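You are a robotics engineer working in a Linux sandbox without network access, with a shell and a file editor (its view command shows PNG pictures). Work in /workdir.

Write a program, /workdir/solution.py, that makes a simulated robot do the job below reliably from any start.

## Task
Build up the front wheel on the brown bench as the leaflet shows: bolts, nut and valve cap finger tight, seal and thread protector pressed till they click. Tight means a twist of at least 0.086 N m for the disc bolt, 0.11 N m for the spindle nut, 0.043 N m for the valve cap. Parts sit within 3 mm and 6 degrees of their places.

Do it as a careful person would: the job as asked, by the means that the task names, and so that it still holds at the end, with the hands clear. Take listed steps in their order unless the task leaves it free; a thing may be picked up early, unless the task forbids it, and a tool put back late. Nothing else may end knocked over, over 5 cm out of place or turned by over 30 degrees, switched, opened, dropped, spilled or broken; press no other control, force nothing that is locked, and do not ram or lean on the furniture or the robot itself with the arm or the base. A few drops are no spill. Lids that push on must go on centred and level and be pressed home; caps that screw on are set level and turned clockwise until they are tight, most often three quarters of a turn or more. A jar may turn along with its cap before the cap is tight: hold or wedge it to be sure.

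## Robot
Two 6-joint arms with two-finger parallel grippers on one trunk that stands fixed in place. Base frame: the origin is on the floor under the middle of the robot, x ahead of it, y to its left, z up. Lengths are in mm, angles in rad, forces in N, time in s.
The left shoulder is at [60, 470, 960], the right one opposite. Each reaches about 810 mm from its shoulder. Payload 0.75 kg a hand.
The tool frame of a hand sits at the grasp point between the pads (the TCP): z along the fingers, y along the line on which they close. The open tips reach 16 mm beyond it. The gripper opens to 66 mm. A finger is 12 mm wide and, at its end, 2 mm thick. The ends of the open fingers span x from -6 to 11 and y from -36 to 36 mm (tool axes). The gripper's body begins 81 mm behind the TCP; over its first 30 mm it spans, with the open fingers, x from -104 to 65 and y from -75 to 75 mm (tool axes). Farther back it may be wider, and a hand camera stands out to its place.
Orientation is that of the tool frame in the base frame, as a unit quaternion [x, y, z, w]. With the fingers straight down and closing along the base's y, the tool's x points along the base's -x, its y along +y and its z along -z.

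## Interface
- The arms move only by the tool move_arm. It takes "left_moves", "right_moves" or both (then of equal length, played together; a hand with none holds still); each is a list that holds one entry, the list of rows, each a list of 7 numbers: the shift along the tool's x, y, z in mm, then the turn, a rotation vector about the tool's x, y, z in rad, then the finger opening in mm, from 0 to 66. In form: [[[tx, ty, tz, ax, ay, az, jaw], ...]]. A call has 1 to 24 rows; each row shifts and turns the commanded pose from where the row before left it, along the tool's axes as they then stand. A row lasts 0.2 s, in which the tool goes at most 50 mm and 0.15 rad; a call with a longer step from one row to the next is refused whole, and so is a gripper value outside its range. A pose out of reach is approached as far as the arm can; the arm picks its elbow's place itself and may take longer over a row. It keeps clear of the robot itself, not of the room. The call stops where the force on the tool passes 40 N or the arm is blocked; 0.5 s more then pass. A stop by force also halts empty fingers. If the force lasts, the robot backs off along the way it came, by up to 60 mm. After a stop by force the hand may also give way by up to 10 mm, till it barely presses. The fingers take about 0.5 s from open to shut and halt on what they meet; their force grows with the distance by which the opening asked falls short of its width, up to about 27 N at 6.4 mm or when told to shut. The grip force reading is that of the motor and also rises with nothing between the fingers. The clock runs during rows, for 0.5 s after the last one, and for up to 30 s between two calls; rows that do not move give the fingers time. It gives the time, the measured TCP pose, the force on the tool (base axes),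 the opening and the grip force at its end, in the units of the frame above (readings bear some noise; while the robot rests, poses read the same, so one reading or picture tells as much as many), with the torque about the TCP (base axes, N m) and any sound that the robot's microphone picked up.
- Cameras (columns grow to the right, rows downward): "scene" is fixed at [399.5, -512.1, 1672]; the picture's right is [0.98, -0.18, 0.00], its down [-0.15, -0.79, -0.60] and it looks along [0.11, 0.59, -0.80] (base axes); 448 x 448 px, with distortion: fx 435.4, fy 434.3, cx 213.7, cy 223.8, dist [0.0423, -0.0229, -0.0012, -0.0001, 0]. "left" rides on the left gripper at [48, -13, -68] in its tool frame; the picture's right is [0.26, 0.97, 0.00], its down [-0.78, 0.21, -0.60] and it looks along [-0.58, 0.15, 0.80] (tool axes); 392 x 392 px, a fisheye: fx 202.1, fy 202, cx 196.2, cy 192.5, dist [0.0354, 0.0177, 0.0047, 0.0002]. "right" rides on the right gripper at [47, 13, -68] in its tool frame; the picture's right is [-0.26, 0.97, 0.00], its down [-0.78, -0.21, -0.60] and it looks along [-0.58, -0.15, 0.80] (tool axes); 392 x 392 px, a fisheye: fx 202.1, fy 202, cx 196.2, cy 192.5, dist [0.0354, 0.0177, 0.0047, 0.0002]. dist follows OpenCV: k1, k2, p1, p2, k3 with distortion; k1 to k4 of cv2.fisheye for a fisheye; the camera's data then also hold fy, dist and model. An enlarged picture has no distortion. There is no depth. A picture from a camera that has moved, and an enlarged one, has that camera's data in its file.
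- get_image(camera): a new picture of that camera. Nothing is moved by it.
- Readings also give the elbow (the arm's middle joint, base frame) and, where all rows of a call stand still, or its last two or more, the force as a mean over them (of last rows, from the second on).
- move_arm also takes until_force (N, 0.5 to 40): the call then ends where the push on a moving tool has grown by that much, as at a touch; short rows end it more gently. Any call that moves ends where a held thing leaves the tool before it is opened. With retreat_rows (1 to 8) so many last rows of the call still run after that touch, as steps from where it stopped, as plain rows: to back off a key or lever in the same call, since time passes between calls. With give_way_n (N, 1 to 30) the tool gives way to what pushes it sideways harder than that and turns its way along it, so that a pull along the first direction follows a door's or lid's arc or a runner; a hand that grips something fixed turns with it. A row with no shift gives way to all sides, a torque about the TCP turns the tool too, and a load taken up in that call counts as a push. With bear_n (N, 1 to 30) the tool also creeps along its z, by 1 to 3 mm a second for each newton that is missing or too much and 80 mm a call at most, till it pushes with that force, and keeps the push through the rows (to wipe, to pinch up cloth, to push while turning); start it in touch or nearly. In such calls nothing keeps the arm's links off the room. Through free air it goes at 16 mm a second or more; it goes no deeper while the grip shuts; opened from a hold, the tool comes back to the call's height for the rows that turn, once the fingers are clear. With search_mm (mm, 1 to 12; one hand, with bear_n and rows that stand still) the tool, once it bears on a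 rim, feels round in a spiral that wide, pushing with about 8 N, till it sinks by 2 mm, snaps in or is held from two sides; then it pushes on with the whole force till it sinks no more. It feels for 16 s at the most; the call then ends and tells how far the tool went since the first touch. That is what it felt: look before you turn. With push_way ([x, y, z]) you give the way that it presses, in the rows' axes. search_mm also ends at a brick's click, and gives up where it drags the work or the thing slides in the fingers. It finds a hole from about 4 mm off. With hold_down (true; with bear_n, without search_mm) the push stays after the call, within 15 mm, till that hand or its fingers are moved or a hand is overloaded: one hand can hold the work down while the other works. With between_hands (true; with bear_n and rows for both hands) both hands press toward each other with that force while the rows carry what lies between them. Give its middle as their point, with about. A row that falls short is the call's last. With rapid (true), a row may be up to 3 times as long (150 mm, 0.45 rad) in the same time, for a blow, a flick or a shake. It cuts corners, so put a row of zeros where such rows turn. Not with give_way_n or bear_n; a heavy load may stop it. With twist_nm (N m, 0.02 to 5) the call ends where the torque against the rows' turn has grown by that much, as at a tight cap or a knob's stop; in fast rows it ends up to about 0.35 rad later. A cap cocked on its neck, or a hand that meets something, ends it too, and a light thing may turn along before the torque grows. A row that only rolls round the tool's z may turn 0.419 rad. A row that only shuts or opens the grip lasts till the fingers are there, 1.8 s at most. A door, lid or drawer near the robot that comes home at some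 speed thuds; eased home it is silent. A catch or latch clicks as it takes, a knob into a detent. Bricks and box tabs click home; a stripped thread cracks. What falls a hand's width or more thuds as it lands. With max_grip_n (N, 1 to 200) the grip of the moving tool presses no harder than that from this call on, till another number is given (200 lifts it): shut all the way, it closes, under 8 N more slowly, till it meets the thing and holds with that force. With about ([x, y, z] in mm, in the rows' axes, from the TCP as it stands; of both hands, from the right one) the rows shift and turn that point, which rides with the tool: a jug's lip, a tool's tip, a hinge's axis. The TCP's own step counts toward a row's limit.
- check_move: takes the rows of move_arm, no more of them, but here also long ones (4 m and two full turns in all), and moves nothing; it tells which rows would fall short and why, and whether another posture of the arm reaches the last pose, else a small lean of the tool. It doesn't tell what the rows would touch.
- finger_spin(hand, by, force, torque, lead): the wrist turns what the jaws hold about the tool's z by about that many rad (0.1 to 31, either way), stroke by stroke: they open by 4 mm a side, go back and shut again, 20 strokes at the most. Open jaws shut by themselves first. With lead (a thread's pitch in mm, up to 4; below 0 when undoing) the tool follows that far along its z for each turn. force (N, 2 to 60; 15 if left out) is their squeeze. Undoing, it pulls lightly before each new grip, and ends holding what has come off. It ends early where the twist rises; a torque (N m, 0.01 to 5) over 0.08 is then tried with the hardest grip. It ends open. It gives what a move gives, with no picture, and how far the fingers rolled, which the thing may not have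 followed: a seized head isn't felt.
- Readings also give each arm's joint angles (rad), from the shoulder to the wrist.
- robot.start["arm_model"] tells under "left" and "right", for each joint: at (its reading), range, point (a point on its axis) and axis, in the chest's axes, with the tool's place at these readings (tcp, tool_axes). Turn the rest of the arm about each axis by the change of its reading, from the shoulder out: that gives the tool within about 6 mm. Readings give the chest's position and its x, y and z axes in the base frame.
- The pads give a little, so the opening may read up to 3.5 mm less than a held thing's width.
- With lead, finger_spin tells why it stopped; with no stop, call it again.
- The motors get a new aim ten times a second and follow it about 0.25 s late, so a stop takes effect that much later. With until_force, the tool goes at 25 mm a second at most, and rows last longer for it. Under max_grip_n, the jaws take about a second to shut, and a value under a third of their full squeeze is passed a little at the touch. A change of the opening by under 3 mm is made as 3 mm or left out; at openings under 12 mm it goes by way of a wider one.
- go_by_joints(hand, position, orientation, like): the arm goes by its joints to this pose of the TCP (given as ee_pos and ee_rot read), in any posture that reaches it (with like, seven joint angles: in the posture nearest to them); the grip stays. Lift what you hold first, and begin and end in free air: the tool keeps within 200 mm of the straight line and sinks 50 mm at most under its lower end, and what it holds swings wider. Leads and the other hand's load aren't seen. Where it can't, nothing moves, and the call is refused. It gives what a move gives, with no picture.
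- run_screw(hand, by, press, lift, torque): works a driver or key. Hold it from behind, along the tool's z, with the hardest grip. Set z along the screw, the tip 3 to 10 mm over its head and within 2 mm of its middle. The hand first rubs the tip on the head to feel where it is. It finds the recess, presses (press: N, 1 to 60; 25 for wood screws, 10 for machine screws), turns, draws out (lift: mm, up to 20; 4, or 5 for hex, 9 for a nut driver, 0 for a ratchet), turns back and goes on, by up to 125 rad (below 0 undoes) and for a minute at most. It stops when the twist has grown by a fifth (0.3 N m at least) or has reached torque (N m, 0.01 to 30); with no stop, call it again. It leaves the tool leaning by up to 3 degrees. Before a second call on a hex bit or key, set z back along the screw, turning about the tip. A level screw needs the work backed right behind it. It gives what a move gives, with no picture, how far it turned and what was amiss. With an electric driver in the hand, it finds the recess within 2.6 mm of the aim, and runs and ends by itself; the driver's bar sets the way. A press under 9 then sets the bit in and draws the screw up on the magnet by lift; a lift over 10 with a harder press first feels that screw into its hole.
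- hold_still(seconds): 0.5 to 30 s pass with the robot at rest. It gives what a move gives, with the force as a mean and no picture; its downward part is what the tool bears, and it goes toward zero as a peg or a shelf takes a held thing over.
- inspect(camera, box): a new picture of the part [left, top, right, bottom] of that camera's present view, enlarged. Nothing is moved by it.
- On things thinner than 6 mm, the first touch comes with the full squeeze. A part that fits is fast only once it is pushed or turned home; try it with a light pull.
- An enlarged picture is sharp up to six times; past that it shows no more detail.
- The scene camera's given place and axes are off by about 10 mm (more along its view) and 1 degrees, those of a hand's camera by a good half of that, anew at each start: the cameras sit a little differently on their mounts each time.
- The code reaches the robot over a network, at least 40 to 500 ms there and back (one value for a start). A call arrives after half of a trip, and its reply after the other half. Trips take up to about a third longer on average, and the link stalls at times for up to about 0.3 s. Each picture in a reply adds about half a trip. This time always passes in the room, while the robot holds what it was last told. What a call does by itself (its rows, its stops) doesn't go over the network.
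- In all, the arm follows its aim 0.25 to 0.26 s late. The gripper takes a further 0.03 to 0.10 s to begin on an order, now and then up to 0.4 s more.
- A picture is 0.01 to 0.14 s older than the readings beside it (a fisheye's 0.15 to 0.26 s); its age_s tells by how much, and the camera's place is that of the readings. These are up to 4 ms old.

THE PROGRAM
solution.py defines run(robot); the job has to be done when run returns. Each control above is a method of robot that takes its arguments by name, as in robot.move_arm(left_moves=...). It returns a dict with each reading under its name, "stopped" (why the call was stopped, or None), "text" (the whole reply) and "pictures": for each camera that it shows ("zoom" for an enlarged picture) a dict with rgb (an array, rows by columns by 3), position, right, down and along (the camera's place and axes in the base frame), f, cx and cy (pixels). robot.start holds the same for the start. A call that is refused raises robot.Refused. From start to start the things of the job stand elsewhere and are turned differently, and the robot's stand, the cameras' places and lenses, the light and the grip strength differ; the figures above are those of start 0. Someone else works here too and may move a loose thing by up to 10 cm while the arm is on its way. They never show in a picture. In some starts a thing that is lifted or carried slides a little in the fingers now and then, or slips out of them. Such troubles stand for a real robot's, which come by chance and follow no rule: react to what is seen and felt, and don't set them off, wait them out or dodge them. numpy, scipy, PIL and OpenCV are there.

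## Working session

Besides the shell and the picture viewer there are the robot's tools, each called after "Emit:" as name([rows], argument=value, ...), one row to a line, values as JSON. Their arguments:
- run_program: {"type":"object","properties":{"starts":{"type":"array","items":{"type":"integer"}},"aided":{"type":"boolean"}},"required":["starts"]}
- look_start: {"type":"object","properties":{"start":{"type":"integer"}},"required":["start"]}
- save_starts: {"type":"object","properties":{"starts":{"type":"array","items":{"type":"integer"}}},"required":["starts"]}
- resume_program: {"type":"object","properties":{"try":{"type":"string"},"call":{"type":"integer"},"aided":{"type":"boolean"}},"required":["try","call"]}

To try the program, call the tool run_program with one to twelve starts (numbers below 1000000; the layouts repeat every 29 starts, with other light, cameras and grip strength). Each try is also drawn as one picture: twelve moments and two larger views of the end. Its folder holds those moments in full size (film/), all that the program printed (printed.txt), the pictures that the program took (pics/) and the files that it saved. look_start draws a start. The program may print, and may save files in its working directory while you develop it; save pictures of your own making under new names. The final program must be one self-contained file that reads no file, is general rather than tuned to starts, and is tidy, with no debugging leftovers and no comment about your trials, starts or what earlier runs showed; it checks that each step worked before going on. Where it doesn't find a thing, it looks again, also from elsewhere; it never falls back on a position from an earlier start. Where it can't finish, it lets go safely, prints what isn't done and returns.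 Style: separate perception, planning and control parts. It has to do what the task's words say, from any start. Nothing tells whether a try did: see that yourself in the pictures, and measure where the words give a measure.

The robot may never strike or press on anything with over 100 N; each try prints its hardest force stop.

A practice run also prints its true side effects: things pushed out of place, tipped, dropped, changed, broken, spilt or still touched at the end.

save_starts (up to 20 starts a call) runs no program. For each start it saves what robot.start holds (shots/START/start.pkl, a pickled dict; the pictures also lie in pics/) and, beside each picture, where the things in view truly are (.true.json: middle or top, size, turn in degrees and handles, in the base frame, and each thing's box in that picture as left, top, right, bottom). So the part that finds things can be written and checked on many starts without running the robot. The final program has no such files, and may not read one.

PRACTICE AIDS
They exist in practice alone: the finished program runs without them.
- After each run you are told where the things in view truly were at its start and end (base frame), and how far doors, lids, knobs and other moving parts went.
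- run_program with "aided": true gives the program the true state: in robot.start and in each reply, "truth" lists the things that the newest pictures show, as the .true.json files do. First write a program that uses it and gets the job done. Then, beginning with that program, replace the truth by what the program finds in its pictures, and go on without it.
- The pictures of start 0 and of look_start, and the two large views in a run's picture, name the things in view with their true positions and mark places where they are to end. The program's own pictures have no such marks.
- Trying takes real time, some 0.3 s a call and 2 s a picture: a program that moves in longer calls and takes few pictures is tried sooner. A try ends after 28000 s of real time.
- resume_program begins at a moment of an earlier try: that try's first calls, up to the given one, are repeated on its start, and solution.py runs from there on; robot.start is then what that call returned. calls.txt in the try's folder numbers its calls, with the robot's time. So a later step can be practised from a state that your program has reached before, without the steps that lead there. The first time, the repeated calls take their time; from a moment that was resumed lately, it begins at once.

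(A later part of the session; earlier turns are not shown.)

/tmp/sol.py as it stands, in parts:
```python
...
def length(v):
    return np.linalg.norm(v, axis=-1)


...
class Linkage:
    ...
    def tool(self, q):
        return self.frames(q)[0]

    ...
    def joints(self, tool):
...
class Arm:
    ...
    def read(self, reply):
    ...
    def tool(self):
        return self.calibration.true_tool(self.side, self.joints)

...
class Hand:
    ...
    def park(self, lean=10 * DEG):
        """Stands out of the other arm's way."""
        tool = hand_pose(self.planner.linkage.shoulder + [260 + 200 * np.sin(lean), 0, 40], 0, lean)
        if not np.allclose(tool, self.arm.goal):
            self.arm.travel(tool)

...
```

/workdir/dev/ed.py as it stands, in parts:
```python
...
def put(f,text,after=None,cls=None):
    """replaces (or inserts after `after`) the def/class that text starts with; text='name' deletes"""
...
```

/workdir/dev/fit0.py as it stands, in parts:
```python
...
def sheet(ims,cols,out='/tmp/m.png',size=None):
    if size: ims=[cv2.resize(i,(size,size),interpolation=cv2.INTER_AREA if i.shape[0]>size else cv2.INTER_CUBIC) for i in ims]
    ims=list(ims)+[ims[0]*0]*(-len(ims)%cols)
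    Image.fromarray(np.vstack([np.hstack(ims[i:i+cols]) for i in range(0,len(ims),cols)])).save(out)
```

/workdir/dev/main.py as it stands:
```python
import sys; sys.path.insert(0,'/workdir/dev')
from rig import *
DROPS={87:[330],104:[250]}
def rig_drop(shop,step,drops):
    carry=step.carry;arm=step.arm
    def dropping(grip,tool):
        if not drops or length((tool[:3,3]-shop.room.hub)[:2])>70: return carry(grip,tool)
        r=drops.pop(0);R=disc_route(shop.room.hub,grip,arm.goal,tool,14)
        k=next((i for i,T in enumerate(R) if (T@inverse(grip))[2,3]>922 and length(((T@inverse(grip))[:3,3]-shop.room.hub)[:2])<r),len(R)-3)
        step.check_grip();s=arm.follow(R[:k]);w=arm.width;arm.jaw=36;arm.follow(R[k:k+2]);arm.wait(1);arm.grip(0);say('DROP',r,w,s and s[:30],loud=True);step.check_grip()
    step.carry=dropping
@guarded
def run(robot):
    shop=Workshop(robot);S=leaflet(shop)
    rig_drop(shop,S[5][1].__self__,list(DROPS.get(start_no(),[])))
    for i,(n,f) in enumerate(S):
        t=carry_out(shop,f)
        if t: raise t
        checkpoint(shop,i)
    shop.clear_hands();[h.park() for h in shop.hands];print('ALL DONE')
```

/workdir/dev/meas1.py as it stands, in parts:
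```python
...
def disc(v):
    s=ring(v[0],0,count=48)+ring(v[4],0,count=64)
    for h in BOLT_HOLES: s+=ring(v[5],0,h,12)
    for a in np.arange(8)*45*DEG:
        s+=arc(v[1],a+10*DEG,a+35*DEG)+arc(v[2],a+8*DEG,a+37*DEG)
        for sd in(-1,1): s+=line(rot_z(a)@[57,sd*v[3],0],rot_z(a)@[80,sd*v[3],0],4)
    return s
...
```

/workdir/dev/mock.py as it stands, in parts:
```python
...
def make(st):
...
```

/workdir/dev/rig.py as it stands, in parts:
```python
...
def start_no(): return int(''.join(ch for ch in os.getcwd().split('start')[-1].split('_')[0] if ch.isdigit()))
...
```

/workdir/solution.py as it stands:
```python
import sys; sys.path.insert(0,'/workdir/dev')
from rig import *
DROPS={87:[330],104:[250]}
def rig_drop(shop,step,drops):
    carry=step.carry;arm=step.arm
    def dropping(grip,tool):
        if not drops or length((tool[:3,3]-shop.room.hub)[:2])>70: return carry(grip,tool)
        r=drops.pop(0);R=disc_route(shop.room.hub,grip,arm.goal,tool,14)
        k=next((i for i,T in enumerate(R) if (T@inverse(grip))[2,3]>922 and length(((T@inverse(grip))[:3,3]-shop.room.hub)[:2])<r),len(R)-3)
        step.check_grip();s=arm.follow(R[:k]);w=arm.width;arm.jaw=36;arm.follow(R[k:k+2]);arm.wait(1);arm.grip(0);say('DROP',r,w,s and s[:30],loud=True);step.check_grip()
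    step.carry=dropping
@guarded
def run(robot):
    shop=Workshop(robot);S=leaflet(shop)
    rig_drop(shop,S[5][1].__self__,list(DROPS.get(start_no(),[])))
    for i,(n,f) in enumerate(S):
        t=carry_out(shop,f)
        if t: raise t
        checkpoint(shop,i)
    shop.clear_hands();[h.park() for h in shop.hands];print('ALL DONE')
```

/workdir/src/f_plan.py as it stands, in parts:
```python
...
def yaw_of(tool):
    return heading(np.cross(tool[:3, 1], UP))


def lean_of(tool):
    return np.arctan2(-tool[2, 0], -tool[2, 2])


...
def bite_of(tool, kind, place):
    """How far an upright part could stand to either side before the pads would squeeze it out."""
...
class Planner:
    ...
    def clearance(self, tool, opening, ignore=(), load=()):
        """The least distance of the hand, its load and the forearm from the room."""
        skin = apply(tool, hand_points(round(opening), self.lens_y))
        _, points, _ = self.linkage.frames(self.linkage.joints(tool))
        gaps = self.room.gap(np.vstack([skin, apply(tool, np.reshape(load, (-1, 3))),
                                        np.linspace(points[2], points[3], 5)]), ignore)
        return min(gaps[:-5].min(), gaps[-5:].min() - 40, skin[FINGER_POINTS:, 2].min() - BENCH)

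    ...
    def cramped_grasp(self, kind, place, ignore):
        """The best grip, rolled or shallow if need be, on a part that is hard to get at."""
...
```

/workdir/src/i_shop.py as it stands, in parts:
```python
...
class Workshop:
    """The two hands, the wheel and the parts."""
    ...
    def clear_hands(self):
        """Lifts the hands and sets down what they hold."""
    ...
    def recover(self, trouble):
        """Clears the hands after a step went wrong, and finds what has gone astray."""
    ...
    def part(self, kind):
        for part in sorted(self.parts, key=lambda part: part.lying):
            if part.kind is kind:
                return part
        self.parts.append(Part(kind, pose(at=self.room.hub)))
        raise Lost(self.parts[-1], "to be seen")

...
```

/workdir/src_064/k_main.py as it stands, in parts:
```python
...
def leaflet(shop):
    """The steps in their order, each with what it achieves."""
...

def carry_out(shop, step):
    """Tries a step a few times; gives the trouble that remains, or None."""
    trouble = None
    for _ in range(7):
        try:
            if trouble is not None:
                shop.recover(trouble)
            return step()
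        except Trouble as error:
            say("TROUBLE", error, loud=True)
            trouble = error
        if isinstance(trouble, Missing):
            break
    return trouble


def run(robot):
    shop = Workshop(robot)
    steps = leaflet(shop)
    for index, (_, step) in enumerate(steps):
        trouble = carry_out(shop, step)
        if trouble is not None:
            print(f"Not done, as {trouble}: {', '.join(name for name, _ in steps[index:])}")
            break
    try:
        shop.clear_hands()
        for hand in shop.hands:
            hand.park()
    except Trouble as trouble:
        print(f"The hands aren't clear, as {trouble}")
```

```bash
cd /workdir/dev; (timeout 560 python3 mock.py 0 1 2 3 4 5 6 7 8 9 10 11 12 13 14 > /tmp/a.txt 2>&1 &); timeout 560 python3 mock.py 15 16 17 18 19 20 21 22 23 24 25 26 27 28 > /tmp/b.txt 2>&1; sleep 15; cat /tmp/a.txt /tmp/b.txt
```

```text
0  tub:R20>L45 bea:R20>L50 sea:R20>L45 dis: 1:R20>R20>L55 2:R20>L55 3:R20>L50 4:R20>L50 col:L45 was:L40 nut:L40 cap:L20 pro:L45 33
1  tub:R10>L20 bea:R10>L10 sea:R10>L10 dis:<gap -4> 1:R-0>L15 2:R10>L15 3:R10>L15 4:R10>L15 col:L10 was:L15 nut:L47>R10>L15 cap:L5 pro:L20 48
2  tub:L35 bea:R20>L30 sea:L25 dis: 1:L45 2:R10>L25 3:R10>L15 4:R10>L5 col:L15 was:L20 nut:R10>L20 cap:L5 pro:!!the thread protector isn't to be seen 23
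3  tub:R10>L40 bea:R10>L40 sea:R10>L35 dis: 1:R-0>R10>L55 2:R10>L45 3:R10>L40 4:R10>L35 col:L35 was:L40 nut:R10>L35 cap:L10 pro:L40 39
4  tub:R40>L25 bea:L40 sea:L25 dis: 1:L40 2:L45 3:R10>L40 4:R10>L30 col:L35 was:L30 nut:R30>L30 cap:L15 pro:L25 20
5  tub:L30 bea:R10>L25 sea:L15 dis: 1:L40 2:L35 3:R20>R10>L5 4:R10>L5 col:L15 was:L15 nut:L15 cap:L10 pro:L38>L25 37
6  tub:R10>L15 bea:R10>L20 sea:R10>L20 dis: 1:R30>R-0>L10 2:R-0>L5 3:R10>L5 4:R10>L5 col:L5 was:L10 nut:L20 cap:L17>L20 pro:L30>L20 65
7  tub:R30>L15 bea:R10>L5 sea:L20 dis: 1:R10>R-0>L10 2:R10>R10>L5 3:R10>L10 4:R10>L10 col:L15 was:L10 nut:L5 cap:L5 pro:L15 59
8  tub:R-0>L15 bea:R10>L5 sea:R-0>L10 dis: 1:R-0>L10 2:R10>R10>L5 3:R10>L5 4:R10>L5 col:L10 was:L10 nut:L5 cap:L-0>L5 pro:L5 57
9  tub:R20>L15 bea:R20>L10 sea:L10 dis: 1:L15 2:L25 3:R20>R10>L5 4:R10>L5 col:L15 was:L15 nut:L55>L5 cap:L10 pro:!!the thread protector isn't to be seen 48
10  tub:R10>L45 bea:R10>L50 sea:R10>L45 dis: 1:R10>R10>L55 2:R10>L55 3:R10>L50 4:[relay disc bolt right 0.7]R170_R63>L50 col:L45 was:L40 nut:L45 cap:R10>L15 pro:!!the thread protector isn't to be seen 39
11  tub:R20>L30 bea:R-0>L25 sea:L35 dis: 1:R10>L45 2:R10>L45 3:R-0>R10>L25 4:R10>L15 col:L25 was:R10>L20 nut:L20 cap:L10 pro:L35 40
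15  tub:R10>L35 bea:R50>L25 sea:R10>L30 dis: 1:R30>R10>L40 2:R10>L35 3:R10>L30 4:R20>L30 col:L35 was:L25 nut:R10>L30 cap:L10 pro:L30 41
16  tub:R10>L35 bea:R20>L30 sea:L35 dis: 1:R10>R10>L45 2:R10>L35 3:R10>L35 4:[relay disc bolt right 2.5]R-123_R60>L35 col:L35 was:L30 nut:R30>L30 cap:R10>L10 pro:L35 41
17  tub:R40>L40 bea:L45 sea:R10>L35 dis: 1:R20>L55 2:R20>L55 3:R20>L45 4:R63>L45 col:L40 was:R10>R10>L35 nut:L35 cap:L20 pro:L40 32
18  tub:R40>L25 bea:R10>L25 sea:R10>L25 dis: 1:R-0>L40 2:R10>L40 3:R-0>R10>L25 4:R10>L15 col:L20 was:L25 nut:R20>L20 cap:L10 pro:!!the thread protector isn't to be seen 42
19  tub:R20>L20 bea:R40>L15 sea:L15 dis: 1:L40 2:L35 3:R10>L20 4:R10>L20 col:L25 was:L15 nut:L53>L20 cap:L20 pro:L15 28
20  tub:L35 bea:R20>L20 sea:L30 dis: 1:R10>L40 2:R10>L30 3:R10>L30 4:R10>L20 col:L30 was:R10>L20 nut:L20 cap:L15 pro:L30 21
21  tub:R40>L10 bea:R10>L5 sea:L5 dis: 1:R10>R10>L5 2:R10>L5 3:R10>L5 4:R10>L5 col:L5 was:L5 nut:R53>L5 cap:L5 pro:L20 54
22  tub:R20>L15 bea:R10>L20 sea:R10>L20 dis: 1:R10>R10>L10 2:R10>L5 3:R10>L10 4:R10>L10 col:L10 was:L10 nut:L35>L20 cap:L5 pro:L5 49
23  tub:R20>L15 bea:R10>L5 sea:L20 dis: 1:R20>R-0>L10 2:R10>L5 3:R10>L10 4:R10>L10 col:L10 was:L10 nut:R20>L10 cap:L5 pro:L20 54
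24  tub:L35 bea:R20>L25 sea:L40 dis: 1:R10>R10>L40 2:R10>L35 3:R10>L30 4:R10>L30 col:L25 was:L30 nut:L30 cap:L20 pro:L30 37
25  tub:R10>L15 bea:R10>L5 sea:L15 dis: 1:R20>R10>L10 2:R10>L5 3:R10>L10 4:[relay disc bolt left 7.9]L133_R63>L10 col:L10 was:L10 nut:L12>L10 cap:L5 pro:L10 54
26  tub:R10>L15 bea:R-0>L20 sea:R10>L20 dis: 1:R10>R10>L10 2:R10>R10>L5 3:R10>L5 4:R10>L5 col:L10 was:L10 nut:L10 cap:L15>L20 pro:L31>L20 94
```

```bash
cd /workdir/dev; (timeout 300 python3 mock.py 12 13 14 28 > /tmp/a.txt 2>&1 &); python3 - <<'EOF'
from mock import *
w=make(27);hub=w.room.hub
for p in w.parts: print(p.kind.name,p.place,(p.place-hub)[:2],length((p.place-hub)[:2]).round())
print(w.disc[:3,3])
p=w.part(NUT)
for h in w.hands:
    g=h.planner.cramped_grasp(NUT,p.place,(p,))
    if g.tool is not None: print(h.arm.side,g.merit,yaw_of(g.tool)/DEG,lean_of(g.tool)/DEG,g.tool[2,1],h.planner.clearance(g.tool,g.opening,('bench',p)),bite_of(g.tool,NUT,p.place),h.planner.linkage.joints(g.tool))
EOF
ls ../shots/27/pics
```

```text
distance tube [ 493. -245.  740.] [-212. -475.] 520.0
ball bearing [ 659. -139.  740.] [ -46. -369.] 372.0
short collar [ 562. -103.  740.] [-143. -333.] 362.0
washer [502. -79. 754.] [-203. -309.] 370.0
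dust seal [ 422. -124.  740.] [-283. -354.] 453.0
disc bolt [ 449. -195.  746.] [-256. -425.] 496.0
disc bolt [ 489. -194.  746.] [-216. -424.] 476.0
disc bolt [ 529. -193.  746.] [-176. -423.] 458.0
disc bolt [ 569. -192.  746.] [-136. -422.] 443.0
spindle nut [500. 120. 740.] [-205. -110.] 233.0
valve cap [414.  93. 740.] [-291. -137.] 322.0
[563.   687.   759.75]
left -14.48828593481046 28.94217481856268 57.25638560362967 -0.005521233232808677 -15.797073273776402 5.168439920228221 [-0.99  1.04  1.22  1.15  1.16 -2.16]
right -62.73628224610431 50.05945728842586 57.239744557893424 0.368270030805885 -18.389959425038107 -18.1 [ 0.87  1.16  0.97  1.66  0.2  -1.35]
000_left.json
000_left.png
000_left.true.json
000_right.json
000_right.png
000_right.true.json
000_scene.json
000_scene.png
000_scene.true.json
```

```bash
cd /workdir/dev; python3 - <<'EOF'
from rig import *
ims=[np.array(Image.open(f'/workdir/shots/27/pics/000_{c}.png').convert('RGB')) for c in('scene','left')]
sheet(ims,2,size=640)
EOF
```

```text
(no output)
```

View /tmp/m.png

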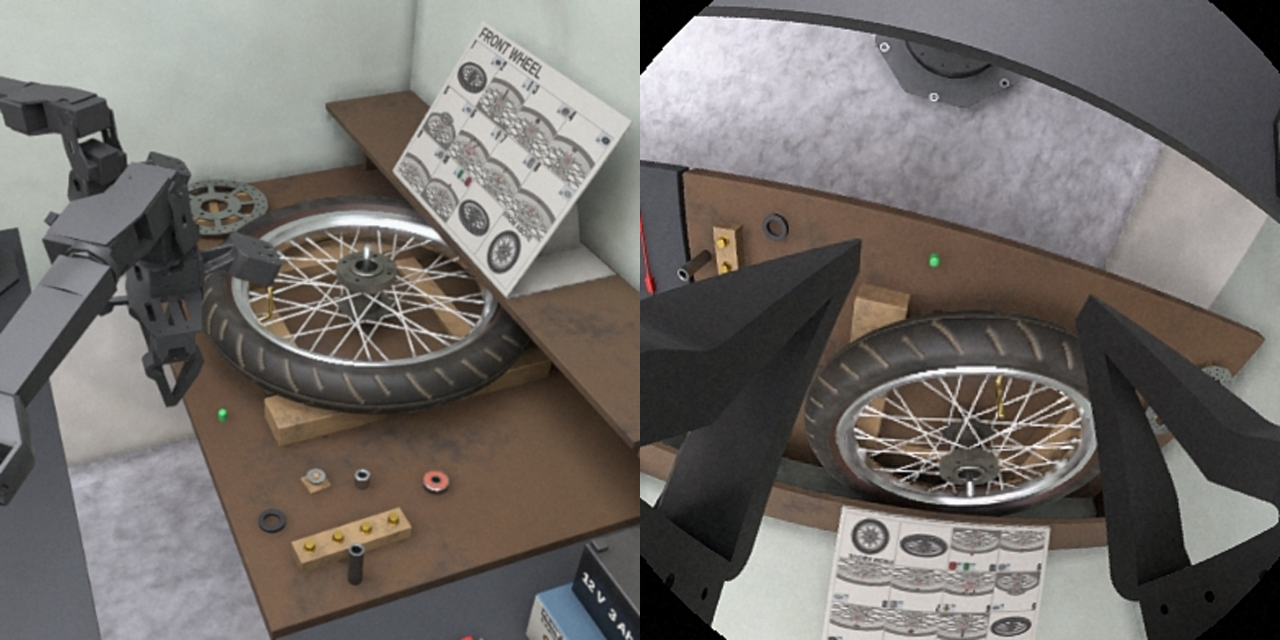

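```bash
cd /workdir/dev; cat /tmp/a.txt; python3 - <<'EOF'
from ed import *
put('k_main.py','''def carry_out(shop, step):
    """Tries a step a few times; gives the trouble that remains, or None."""
    trouble = None
    for _ in range(7):
        try:
            if trouble is not None:
                print(f"Trying again, as {trouble}")
                shop.recover(trouble)
            return step()
        except Exception as error:      # whatever it is, the hands mustn't be left in the work
            say("TROUBLE", error)
            trouble = error
        if isinstance(trouble, Missing):
            break
    return trouble
''')
put('k_main.py','''def run(robot):
    shop = Workshop(robot)
    steps = leaflet(shop)
    for index, (name, step) in enumerate(steps):
        trouble = carry_out(shop, step)
        if trouble is not None:
            print(f"Not done, as {trouble}: {', '.join(name for name, _ in steps[index:])}")
            break
        print(f"Done: {name}")
    try:
        shop.clear_hands()
        for hand in shop.hands:
            hand.park()
    except (Trouble, robot.Refused) as trouble:
        print(f"The hands aren't clear, as {trouble}")
''')
EOF
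sed -n 330,460p ../src/j_steps.py; sed -n 560,660p ../src/f_plan.py
```

```text
            if disc is not None:
                return disc
        return None

    def check_grip(self):
        self.place = self.arm.at()
        if self.arm.width < 18:
            raise Trouble("the brake disc isn't in the fingers")

    def bring(self, disc):
        self.place = disc[:3, 3]
        plan = plan_disc(self.planner, disc, rest_points(self.shop.disc), self.failed)
        if plan is None:
            raise Trouble("no way to carry the brake disc")
        grip, release = plan
        say("plan", plan_disc.note)
        try:
            disc = self.lift(self.take(disc, grip), grip)
        except Trouble:
            self.failed.append((disc @ grip - disc)[:3, 3])
            raise
        try:
            self.set_down(grip, release)
        except Trouble:
            self.set_down(grip, disc @ grip)
            raise

    def take(self, disc, grip):
        """Grips the disc by its inner ring; gives its pose as seen from close by."""
        arm = self.arm
        arm.jaw = 33
        arm.travel(nudged(disc @ grip, [0, 0, -45, 0, 0, 0]))
        disc = self.eye.check_disc([disc @ pose(rot_z(a * DEG)) for a in (0, -3, 3, -6, 6)], 15)
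        if disc is None:
            raise Trouble("the brake disc isn't where it was")
        tool = disc @ grip
        arm.settle(nudged(tool, [0, 0, -24, 0, 0, 0]), DISC_PAD, side=1.5, height=2)
        if not (arm.move(tool, step=8) or arm.approach(tool)) and arm.is_at(tool, DISC_PAD, 1, 1, 3):
            arm.settle(tool, DISC_PAD, side=1, height=1)
        say("take", arm.at(DISC_PAD) - apply(tool, DISC_PAD))
        if arm.is_at(tool, DISC_PAD, 1, 1, 6) and arm.grip(0) > 18:
            arm.load = apply(inverse(arm.tool) @ disc, post_points((0, 0), 110, -15, 0, 2))
            arm.weight = DISC_WEIGHT
            self.room.posts.pop("disc", None)
            return disc
        self.draw_back(arm.tool)
        raise Trouble("the fingers don't get hold of the brake disc")

    def lift(self, disc, grip):
        """Far out the disc is too heavy and is first drawn nearer; gives where it was lifted."""
        arm = self.arm
        for relief in (disc_burden(arm.linkage, disc, disc @ grip) - 0.25, 0.35, 0.35):
            if relief > 0:
                disc = drawn_nearer(arm.linkage, disc, relief)
                arm.move(shifted(disc @ grip, 6 * UP), step=3)
                say("drawn", 42 * relief, arm.at(DISC_PAD) - apply(arm.goal, DISC_PAD), arm.width)
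            stopped = arm.move(shifted(disc @ grip, disc_lift(self.planner, disc, grip)), step=5)
            self.check_grip()
            if not stopped:
                return disc
        self.let_go(disc @ grip)
        raise Trouble("something holds the brake disc down")

    def carry(self, grip, tool):
        """Under this load friction alone may pass for a force; after a stop it goes more slowly."""
        arm = self.arm
        arm.lag = 0.5 * arm.lag
        for step in (14, 9, 6, 4, 3):
            self.check_grip()
            if not arm.follow(disc_route(self.room.hub, grip, arm.goal, tool, step)):
                return self.check_grip()
        raise Trouble("something is in the way of the brake disc")

    def set_down(self, grip, tool):
        arm = self.arm
        self.carry(grip, shifted(tool, 55 * UP))
        say("over", arm.width, arm.at(DISC_PAD) - apply(arm.goal, DISC_PAD), self.eye.look(arm.at(), 100) and "")
        arm.settle(shifted(tool, 48 * UP), DISC_PAD, side=2.2, height=3)
        arm.settle(shifted(tool, 6 * UP), DISC_PAD, side=2, height=2)
        self.let_go(tool)

    def let_go(self, tool):
        arm = self.arm
        arm.move(tool, step=2)
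        arm.weight /= 2
        arm.move(tool)
        say("down", arm.width, arm.at(DISC_PAD) - apply(tool, DISC_PAD))
        arm.load, arm.weight = (), 0.0
        self.draw_back(tool)

    def draw_back(self, tool):
        self.arm.grip(31)
        self.arm.move(nudged(tool, [0, 0, -25, 0, 0, 0]), step=5)
        self.arm.rise(SPINDLE_TOP + 10)

    def seat(self):
        """Pulls the disc by a spoke onto the spigot and its holes over the hub's; gives its pose."""
        arm, grip = self.arm, spoke_grip(self.planner)
        for attempt in range(10):
            seat, disc = self.room.wheel @ pose(at=DISC_THICKNESS * UP), self.see_on_hub()
            if disc is None:
                raise Trouble("the brake disc isn't on the hub")
            miss = twist_between(seat, disc)
            say("disc", miss / [1, 1, 1, DEG, DEG, DEG])
            centred = length(miss[:3]) < 2.2 and tilt_of(disc) < 0.8 * DEG
            if centred and length(miss[:2]) + 40 * abs(miss[5]) < 0.8 + 0.1 * attempt:
                return disc
            arm.jaw = 24
            arm.travel(shifted(disc @ grip, 40 * UP))
            arm.settle(shifted(disc @ grip, 17 * UP), side=1.2, height=2)
            arm.settle(disc @ grip, side=1, height=2)
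            if arm.grip(0) > 8:
                goal = seat @ inverse(disc) @ arm.tool
                goal = shifted(goal, (arm.tool - goal)[2, 3] * UP)
                arm.load, arm.weight = [inverse(grip)[:3, 3]], DISC_WEIGHT / 2
                if centred:
                    arm.drag(goal, TOE, 4, near=0.3)
                else:
                    arm.drag(goal, arm.load[0], 14, near=0.3)
                arm.load, arm.weight = (), 0.0
                arm.relax()
            arm.grip(24)
            arm.rise(DISC_TOP + 12)
        raise Trouble("the brake disc doesn't sit in its seat")


    start, end = (np.array([*at[:2], np.interp(length((at - hub)[:2]), [150, 400], [960, 925])])
                  for at in (disc[:3, 3], goal[:3, 3]))
    return [disc, pose(disc[:3, :3], start), upright(disc, start), pose(goal[:3, :3], end), goal]


def disc_route(hub, grip, start, goal, step):
    """The tool's poses that carry the disc, a step apart where they lead across."""
    marks = [disc @ grip for disc in disc_marks(hub, start @ inverse(grip), goal @ inverse(grip))]
    route = []
    for a, b in zip(marks, marks[1:]):
        span = max(length((b - a)[:3, 3] * [1, 1, 1.7]), 200 * length(twist_between(a, b)[3:]))
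        route += poses_between(a, b, int(span / step) + 1)
    return route


def disc_takes(planner, disc, rest, failed):
    """Gives the cost, window, side and lean of each grip that the arm can take on the disc."""
    hub = planner.room.hub
    snags = np.vstack([rest, post_points(hub, 6, SPIGOT, SPINDLE_TOP),
                       *(apply(pose(at=hub), ring(r, 0).edges[:, :3]) for r in (20, 30, 40, 50))])
    for window, side, lean in product(np.arange(22.5, 360, 45) * DEG, (1, -1),
                                      np.arange(10, 46, 5) * DEG):
        take = disc @ ring_grip(window, side, lean, DISC_ROLL)
        gap = planner.clearance(take, 33, ("bench", "disc", "hub", "spokes"))
        if planner.reaches(take, 0.7) and gap > -6:
            yield (sum(max(0, 1 - finger_gap(take, opening, snags)) for opening in (0, 8, 16, 27))
                   + 2 * max(0, BENCH - 2 - apply(take, hand_points(33))[:, 2].min())
                   + 4 * sum(length((take - disc)[:3, 3] - place) < 15 for place in failed)
                   + max(0, 8 - gap) + np.interp(lean / DEG, [10, 35, 45], [0, 2, 8])
                   + 13 * max(0, disc_burden(planner.linkage, disc, take))
                   + planner.strain(take), window, side, lean)


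@lru_cache(maxsize=None)
def disc_release(side, lean, roll):
    """The tool's pose, from the hub, for letting the disc go, and how far off centre that is."""
    spindle = post_points((0, 0), 6, SPIGOT - FLANGE, SPINDLE_TOP - FLANGE)
    tool = ring_grip(0, side, lean, roll)
    tool = shifted(tool, (SPIGOT + 1.5 - FLANGE - apply(tool, hand_points(25))[:, 2].min()) * UP)
    for off, angle in product(range(0, 19, 2), np.arange(16) * np.pi / 8):
        if finger_gap(shifted(tool, off * level(angle)), 31, spindle) > 2.5:
            return shifted(tool, off * level(angle)), off
    return tool, np.inf


def plan_disc(planner, disc, rest, failed):
    """The tool's pose in the disc's frame for taking it, and its pose for letting go on the hub.

    There the hand may lean more and roll less, which tilts the disc.
    """
    hub, best = planner.room.hub, (np.inf, None)
    tilts = list(product(np.array([0, 5, 10, 15]) * DEG, np.array([3, 7, 11, 15]) * DEG))
    for risk, window, side, lean in sorted(disc_takes(planner, disc, rest, failed)):
        grip = ring_grip(window, side, lean, DISC_ROLL)
        for quarter, (more, less) in product(np.arange(4) * np.pi / 2, tilts):
            give, off = disc_release(side, lean + more, DISC_ROLL - less)
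            give = pose(rot_z(quarter + window), hub) @ give
            over = shifted(give, 55 * UP)
            cost = risk + off / 6 + 10 * more + 7 * less + planner.strain(over)
            if cost < best[0] and planner.reaches(over, 0.8):
                route = disc_route(hub, grip, disc @ grip, over, 70)
                elbow = min(planner.linkage.joints(tool)[2] for tool in route)
                cost += np.interp(elbow, [0.6, 0.9, 1.15], [10, 2, 0])
                if cost < best[0] and all(planner.reaches(tool, 0.6) for tool in route):
                    best = cost, (grip, give)
                    plan_disc.note = (round(window / DEG), side, round(lean / DEG), round(more / DEG), round(less / DEG), off, float(round(risk, 1)), float(round(elbow, 2)))  # say(
    return best[1]


def disc_lift(planner, disc, grip):
    """The way in which the disc is to be lifted: straight up, or away from what is beside it."""
    def merit(way):
        shifts = np.array([way / 2, *(way + z * UP for z in (0, 25, 50, 75))])
        lifted = shifted(disc, way)
        gaps = planner.room.gap(rim + shifts[:, None], ("bench", "hub", "spokes"))
        return (gaps.min(1).clip(max=[5, 15, 15, 15, 15]).sum() - length(way) / 100
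                - 100 * max(0, disc_burden(planner.linkage, lifted, lifted @ grip) - 0.2))

    rim = apply(disc, ring(110, 0, count=32).edges[:, :3])
    asides = [0] + [r * level(a) for r, a in product((25, 50), np.arange(8) * np.pi / 4)
                    if length((disc[:3, 3] - planner.room.hub)[:2]) > 200]
    return max((40 * UP + aside for aside in asides), key=merit)


def spoke_grip(planner):
    """The tool's pose, in the frame of the disc on the hub, that holds one of its near spokes."""
    seat, depth, grips = pose(at=planner.room.hub + DISC_THICKNESS * UP), 11, []
    for spoke, lean in product(np.array([135, 180]) * DEG, np.arange(10, 36, 5) * DEG):
        radius = 68.5 - (depth * np.tan(lean + 20 * DEG) - 10 * np.cos(lean)) / 2
        grip = hand_pose(radius * level(spoke) - depth * UP, spoke + np.pi, lean)
        if planner.reaches(shifted(seat @ grip, 30 * UP)):
            grips.append((planner.strain(seat @ grip) + abs(lean - 20 * DEG), grip))
    return min(grips, key=lambda option: option[0])[1]
```

```bash
cd /workdir/dev; sleep 45; cat /tmp/a.txt; python3 - <<'EOF'
s=open('main.py').read()
a=s.index('DROPS=');b=s.index('@guarded')
open('main_drop.py','w').write(s)
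s=s[:a]+s[b:]
s=s.replace("    rig_drop(shop,S[5][1].__self__,list(DROPS.get(start_no(),[])))\n","")
open('main.py','w').write(s)
EOF
cat main.py; cp main.py ../solution.py; python3 build.py /tmp/sol.py; rm -rf ../src_065; cp -r ../src ../src_065; df -h /workdir | tail -1; du -sh ../runs
```

```text
12  tub:R30>L20 bea:R10>L25 sea:L35 dis: 1:L30>R10>L40 2:R10>L35 3:R10>L30 4:R10>L25 col:L30 was:R55>R10>L30 nut:L30 cap:L10 pro:L35 64
import sys; sys.path.insert(0,'/workdir/dev')
from rig import *
@guarded
def run(robot):
    shop=Workshop(robot);S=leaflet(shop)
    for i,(n,f) in enumerate(S):
        t=carry_out(shop,f)
        if t: raise t
        checkpoint(shop,i)
    shop.clear_hands();[h.park() for h in shop.hands];print('ALL DONE')
undefined set()
long [] lines 2957
/dev/vda        252G   11G   71G  14% /
9.2G	../runs
```

```bash
while pgrep -f mock.py >/dev/null; do sleep 3; done; cat /tmp/a.txt
```

```text
12  tub:R30>L20 bea:R10>L25 sea:L35 dis: 1:L30>R10>L40 2:R10>L35 3:R10>L30 4:R10>L25 col:L30 was:R55>R10>L30 nut:L30 cap:L10 pro:L35 64
13  tub:R30>L35 bea:R10>L30 sea:R10>L25 dis: 1:R10>L40 2:R10>L40 3:R10>L30 4:R10>L25 col:L25 was:L35 nut:L42>L35 cap:L10 pro:L30 35
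14  tub:R10>L25 bea:R30>L20 sea:L30 dis: 1:L30>R10>L40 2:R10>L30 3:R10>L30 4:R10>R10>L10 col:L20 was:L20 nut:R10>L20 cap:L20 pro:L15 61
28  tub:L40 bea:R30>L25 sea:L30 dis: 1:R10>R10>L40 2:R10>L35 3:R10>L35 4:R10>L30 col:L35 was:L25 nut:R20>L35 cap:L10 pro:L30 39
```

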